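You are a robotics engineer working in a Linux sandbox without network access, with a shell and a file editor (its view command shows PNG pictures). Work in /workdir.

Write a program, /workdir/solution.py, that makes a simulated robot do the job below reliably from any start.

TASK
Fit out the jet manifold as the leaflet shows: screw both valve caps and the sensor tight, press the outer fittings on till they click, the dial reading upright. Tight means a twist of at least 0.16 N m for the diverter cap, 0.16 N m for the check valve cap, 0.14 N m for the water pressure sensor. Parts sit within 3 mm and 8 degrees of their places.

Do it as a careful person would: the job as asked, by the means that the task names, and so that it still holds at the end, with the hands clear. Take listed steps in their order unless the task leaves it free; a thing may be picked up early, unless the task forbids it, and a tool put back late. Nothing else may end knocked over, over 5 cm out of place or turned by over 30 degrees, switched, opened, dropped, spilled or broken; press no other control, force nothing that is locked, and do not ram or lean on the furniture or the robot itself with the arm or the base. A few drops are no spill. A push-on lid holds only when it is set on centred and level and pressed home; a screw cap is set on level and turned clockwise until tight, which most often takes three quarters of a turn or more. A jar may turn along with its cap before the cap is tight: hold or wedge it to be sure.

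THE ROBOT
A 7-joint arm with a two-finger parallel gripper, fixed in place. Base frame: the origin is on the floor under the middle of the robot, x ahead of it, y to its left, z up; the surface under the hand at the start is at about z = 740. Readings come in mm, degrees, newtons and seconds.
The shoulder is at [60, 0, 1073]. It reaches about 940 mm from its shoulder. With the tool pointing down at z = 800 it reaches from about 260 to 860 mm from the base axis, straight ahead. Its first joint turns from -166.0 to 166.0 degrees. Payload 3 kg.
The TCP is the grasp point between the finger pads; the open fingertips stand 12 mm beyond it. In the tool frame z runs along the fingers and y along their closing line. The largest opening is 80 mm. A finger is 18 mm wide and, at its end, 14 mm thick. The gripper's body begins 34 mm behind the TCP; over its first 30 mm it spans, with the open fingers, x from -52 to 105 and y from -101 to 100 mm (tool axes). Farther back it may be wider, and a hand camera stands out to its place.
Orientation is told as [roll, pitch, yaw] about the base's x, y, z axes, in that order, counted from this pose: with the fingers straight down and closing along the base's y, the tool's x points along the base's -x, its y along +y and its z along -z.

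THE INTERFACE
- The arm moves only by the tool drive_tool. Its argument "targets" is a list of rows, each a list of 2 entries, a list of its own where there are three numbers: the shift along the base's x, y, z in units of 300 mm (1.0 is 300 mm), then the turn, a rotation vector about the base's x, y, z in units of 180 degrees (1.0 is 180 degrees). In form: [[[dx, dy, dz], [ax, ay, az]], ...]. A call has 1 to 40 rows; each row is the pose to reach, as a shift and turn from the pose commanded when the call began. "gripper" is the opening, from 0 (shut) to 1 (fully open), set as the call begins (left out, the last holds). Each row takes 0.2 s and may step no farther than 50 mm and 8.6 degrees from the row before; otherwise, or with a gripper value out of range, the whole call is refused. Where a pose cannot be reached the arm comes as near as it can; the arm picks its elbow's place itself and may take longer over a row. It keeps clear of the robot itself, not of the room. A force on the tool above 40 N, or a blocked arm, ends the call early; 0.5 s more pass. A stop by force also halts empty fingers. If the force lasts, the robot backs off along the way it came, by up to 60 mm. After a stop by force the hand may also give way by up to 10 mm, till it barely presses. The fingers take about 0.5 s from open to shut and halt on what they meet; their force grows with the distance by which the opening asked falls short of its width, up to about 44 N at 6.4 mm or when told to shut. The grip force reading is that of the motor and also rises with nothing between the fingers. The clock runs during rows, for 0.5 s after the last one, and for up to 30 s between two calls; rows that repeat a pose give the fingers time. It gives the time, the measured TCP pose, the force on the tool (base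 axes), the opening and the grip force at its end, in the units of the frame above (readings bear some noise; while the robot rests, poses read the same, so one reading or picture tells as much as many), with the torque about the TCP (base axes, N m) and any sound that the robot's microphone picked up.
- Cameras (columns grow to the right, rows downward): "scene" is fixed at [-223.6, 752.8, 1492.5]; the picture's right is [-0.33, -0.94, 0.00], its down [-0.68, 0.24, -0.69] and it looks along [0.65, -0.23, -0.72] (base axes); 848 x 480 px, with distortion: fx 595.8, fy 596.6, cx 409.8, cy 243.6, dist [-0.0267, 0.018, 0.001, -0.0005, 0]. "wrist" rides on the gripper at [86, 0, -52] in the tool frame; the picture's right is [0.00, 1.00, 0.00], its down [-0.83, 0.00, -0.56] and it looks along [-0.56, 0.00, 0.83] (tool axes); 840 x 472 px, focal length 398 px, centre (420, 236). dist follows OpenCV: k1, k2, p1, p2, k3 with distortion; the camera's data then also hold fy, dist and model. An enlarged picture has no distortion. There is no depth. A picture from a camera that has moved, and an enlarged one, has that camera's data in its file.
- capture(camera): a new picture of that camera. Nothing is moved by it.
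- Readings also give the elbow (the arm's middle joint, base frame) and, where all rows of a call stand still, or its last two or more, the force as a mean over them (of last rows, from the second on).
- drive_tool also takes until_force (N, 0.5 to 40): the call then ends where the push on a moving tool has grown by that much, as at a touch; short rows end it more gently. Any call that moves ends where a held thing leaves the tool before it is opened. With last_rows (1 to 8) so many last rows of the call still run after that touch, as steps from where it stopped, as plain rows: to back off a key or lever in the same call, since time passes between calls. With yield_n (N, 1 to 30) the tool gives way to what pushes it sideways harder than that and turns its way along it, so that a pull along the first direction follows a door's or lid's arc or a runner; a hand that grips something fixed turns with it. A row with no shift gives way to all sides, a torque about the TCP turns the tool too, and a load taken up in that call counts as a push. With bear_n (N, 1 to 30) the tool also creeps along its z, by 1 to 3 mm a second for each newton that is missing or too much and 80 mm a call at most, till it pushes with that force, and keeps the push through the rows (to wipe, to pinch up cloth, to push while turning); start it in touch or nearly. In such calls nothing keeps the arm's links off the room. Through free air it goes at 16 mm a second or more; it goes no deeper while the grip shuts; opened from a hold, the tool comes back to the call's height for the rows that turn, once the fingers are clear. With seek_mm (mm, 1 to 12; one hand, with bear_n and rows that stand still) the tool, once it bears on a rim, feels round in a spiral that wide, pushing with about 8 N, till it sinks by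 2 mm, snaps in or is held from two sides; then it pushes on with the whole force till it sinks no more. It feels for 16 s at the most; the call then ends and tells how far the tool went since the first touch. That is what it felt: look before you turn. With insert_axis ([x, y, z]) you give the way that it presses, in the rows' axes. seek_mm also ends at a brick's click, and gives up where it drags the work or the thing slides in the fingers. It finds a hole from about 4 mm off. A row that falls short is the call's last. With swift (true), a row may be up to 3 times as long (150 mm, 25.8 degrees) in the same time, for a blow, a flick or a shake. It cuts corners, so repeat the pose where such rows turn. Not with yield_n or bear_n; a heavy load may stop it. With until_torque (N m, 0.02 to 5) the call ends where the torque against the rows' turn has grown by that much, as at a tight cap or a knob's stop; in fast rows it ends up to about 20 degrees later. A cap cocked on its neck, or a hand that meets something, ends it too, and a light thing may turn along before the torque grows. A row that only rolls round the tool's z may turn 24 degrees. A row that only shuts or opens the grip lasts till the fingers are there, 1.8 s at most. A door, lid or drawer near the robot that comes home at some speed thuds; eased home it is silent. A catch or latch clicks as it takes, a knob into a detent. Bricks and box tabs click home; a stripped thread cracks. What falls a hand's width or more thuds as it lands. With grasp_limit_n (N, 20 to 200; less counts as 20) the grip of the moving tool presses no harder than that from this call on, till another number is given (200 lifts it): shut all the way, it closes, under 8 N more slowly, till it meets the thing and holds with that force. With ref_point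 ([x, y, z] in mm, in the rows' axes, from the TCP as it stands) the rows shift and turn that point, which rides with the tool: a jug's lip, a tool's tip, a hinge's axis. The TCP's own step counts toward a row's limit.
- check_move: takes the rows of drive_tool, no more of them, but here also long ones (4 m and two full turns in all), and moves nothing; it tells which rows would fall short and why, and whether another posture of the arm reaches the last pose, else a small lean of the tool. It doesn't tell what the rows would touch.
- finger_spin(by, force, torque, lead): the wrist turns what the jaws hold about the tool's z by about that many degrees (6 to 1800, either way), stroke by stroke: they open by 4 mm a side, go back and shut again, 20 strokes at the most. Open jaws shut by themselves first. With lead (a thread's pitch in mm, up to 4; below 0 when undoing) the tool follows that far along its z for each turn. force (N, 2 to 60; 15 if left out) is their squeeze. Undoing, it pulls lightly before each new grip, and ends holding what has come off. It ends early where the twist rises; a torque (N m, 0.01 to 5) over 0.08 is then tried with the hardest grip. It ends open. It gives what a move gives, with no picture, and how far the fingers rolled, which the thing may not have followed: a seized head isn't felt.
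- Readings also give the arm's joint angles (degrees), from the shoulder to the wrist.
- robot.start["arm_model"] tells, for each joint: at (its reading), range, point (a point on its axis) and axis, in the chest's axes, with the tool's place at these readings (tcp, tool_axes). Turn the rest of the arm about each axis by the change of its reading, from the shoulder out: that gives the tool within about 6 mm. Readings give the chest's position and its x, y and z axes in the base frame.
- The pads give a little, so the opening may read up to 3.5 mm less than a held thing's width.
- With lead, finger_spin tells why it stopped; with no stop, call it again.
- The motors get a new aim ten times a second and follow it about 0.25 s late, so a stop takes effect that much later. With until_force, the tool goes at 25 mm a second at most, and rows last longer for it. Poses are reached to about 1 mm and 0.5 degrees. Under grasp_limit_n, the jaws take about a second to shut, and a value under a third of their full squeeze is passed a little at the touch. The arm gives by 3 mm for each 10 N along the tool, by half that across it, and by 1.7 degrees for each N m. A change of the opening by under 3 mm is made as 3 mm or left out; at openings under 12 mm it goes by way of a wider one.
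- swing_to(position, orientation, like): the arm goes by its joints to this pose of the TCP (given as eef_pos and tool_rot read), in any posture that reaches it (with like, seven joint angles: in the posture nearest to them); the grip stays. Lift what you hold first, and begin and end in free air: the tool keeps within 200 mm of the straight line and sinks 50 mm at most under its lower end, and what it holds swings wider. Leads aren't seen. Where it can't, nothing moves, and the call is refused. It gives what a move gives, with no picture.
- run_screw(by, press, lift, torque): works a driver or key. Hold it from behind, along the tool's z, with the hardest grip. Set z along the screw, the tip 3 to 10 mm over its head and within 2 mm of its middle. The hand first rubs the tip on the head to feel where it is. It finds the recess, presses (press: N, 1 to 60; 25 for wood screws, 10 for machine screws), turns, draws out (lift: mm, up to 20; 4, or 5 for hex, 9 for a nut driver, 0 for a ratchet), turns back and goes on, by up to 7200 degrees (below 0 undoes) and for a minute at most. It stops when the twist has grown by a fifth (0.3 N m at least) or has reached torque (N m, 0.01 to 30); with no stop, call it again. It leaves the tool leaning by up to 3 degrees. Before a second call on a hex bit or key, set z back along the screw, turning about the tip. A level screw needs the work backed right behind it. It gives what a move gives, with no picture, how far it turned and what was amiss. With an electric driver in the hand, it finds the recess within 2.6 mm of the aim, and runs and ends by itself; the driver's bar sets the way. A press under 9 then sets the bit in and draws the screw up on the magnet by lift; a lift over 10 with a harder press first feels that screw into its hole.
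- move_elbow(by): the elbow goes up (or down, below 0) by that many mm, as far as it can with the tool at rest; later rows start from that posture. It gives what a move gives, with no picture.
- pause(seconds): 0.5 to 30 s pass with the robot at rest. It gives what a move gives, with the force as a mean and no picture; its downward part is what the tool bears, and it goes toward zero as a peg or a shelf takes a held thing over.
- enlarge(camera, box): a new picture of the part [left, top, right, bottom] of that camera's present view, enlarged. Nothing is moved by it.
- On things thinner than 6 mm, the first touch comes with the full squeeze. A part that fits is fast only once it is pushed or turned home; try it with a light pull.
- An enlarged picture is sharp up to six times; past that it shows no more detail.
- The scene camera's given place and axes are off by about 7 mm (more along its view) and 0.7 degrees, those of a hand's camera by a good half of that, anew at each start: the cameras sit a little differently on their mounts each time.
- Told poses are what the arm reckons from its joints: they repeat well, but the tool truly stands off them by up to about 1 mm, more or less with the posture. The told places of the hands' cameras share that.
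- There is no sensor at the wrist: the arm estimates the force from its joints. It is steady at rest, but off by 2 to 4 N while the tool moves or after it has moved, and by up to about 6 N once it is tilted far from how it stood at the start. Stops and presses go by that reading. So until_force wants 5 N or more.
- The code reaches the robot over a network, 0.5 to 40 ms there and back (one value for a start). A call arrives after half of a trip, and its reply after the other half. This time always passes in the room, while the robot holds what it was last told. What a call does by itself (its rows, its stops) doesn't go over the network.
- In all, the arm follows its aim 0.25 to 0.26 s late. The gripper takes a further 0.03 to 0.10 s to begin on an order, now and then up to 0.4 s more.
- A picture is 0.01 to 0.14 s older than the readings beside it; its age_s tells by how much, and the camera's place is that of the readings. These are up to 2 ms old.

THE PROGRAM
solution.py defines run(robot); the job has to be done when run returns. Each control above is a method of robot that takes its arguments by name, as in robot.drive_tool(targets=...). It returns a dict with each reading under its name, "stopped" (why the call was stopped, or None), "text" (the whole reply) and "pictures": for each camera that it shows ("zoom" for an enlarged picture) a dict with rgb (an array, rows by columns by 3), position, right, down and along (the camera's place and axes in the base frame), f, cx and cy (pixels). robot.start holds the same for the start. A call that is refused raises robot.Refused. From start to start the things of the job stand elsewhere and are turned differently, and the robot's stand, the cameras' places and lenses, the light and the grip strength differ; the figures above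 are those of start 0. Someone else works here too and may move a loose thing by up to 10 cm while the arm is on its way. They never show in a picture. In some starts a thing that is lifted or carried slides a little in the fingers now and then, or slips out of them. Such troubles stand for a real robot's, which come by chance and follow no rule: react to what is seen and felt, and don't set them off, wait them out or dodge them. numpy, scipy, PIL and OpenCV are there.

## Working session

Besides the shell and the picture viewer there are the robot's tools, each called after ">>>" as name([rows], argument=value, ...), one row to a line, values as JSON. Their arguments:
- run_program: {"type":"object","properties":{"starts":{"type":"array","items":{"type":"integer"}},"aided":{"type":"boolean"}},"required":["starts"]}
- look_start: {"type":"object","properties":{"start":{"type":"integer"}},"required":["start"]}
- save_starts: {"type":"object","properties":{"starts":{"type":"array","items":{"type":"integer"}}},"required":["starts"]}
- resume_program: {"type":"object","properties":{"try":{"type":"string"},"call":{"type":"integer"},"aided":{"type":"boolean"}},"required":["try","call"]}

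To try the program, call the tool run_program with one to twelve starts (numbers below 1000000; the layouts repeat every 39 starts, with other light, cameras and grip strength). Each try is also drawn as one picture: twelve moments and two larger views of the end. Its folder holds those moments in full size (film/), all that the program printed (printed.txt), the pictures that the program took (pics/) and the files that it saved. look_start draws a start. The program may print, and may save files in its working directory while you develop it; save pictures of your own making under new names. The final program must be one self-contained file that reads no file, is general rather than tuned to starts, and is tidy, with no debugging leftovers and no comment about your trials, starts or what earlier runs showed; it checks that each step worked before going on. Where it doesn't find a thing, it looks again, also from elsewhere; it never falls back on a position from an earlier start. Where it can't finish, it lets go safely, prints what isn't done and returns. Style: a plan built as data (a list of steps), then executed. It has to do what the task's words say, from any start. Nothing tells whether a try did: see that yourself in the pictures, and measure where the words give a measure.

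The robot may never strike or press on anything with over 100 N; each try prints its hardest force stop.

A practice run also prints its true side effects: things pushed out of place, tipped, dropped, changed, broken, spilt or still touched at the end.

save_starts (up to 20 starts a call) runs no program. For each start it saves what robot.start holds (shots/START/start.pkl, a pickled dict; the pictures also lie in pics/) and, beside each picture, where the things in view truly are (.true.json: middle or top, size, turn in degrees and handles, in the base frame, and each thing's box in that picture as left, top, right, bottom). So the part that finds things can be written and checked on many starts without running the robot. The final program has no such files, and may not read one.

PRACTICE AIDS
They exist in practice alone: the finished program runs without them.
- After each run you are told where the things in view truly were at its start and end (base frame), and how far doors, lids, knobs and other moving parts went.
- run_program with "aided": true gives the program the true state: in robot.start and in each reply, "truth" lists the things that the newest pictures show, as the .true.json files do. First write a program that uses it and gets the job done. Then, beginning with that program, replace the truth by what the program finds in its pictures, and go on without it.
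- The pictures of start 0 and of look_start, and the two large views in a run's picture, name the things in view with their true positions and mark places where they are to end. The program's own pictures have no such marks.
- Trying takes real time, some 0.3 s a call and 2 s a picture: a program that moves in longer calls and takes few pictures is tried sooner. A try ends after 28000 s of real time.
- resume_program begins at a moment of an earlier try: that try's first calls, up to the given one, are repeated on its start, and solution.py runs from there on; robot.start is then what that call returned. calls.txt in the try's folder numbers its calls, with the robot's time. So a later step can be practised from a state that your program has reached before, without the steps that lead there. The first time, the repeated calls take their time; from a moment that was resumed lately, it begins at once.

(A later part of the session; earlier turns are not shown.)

View /workdir/tmp/ends.png

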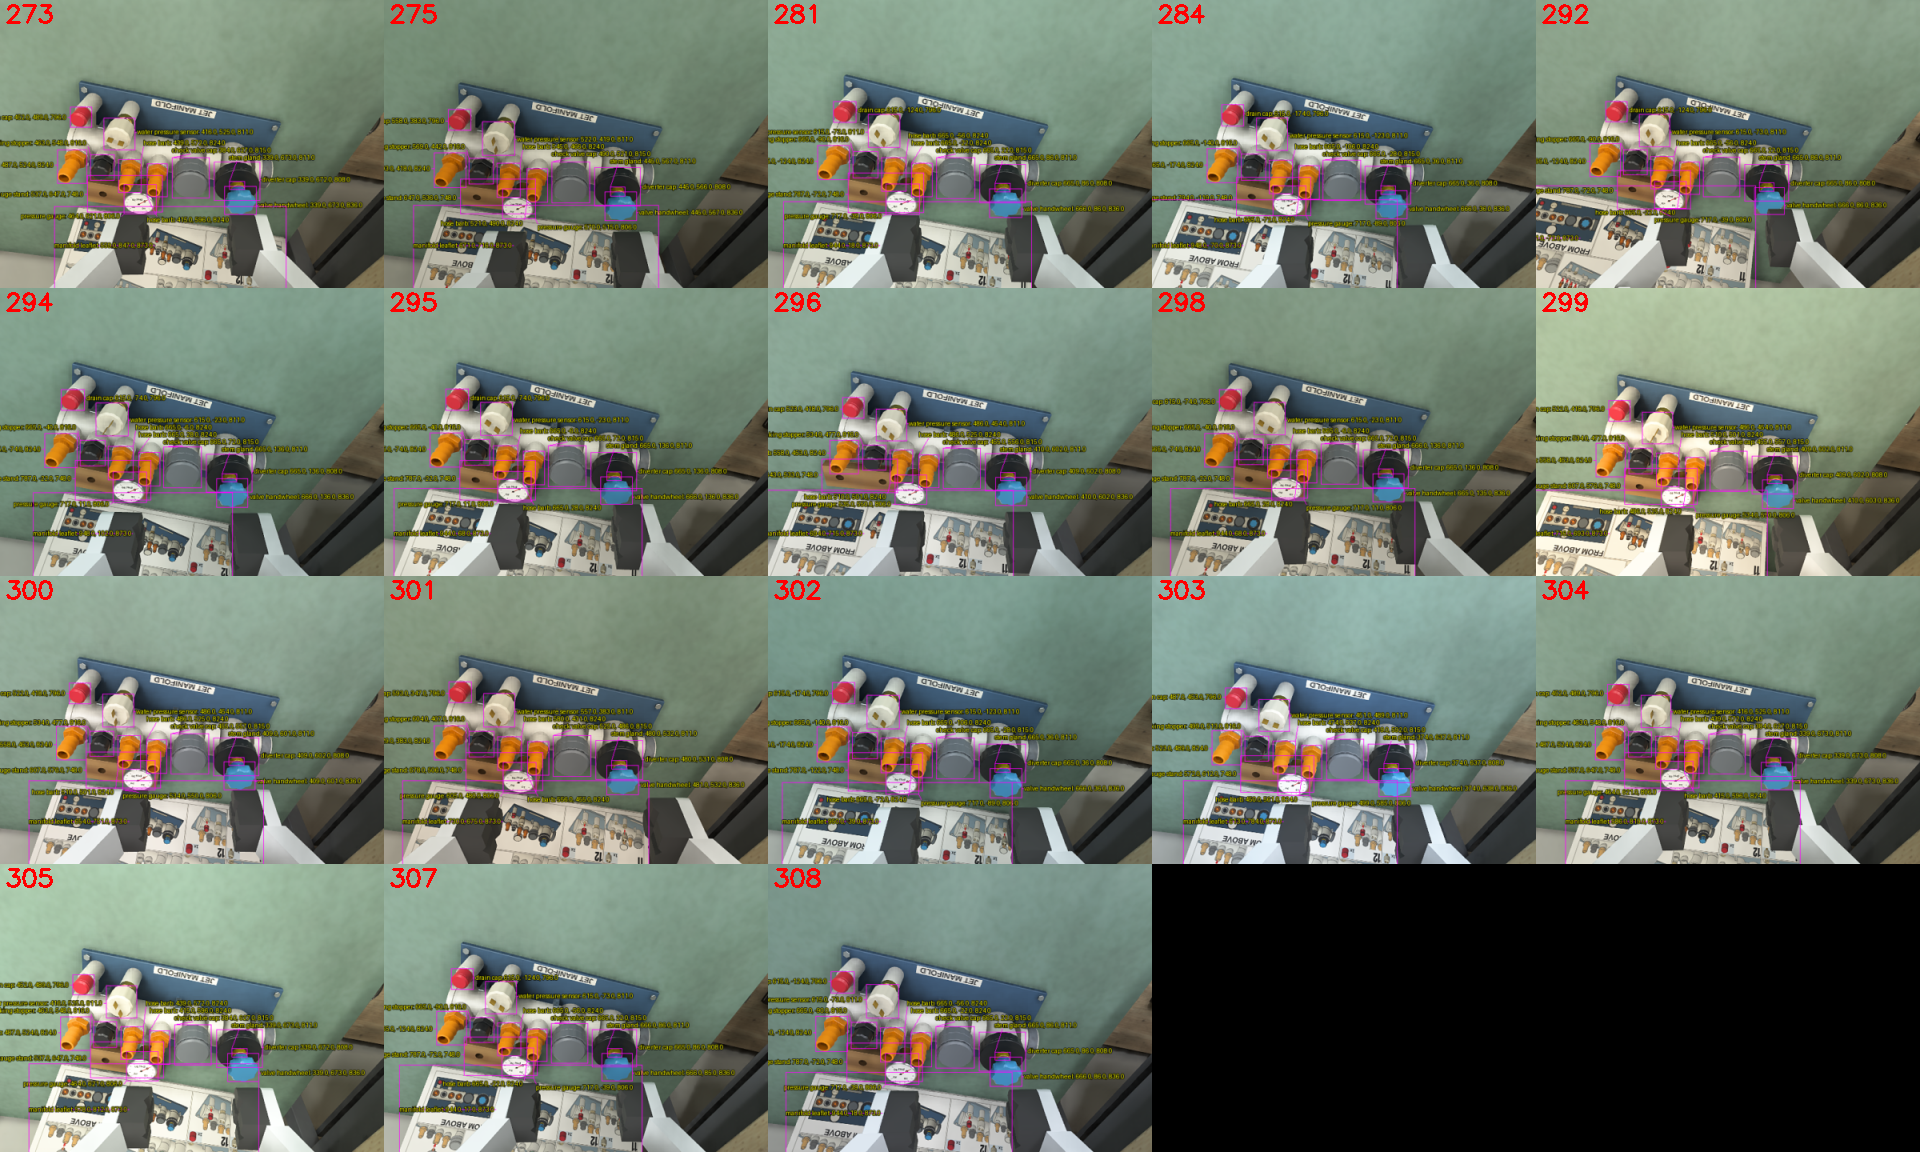

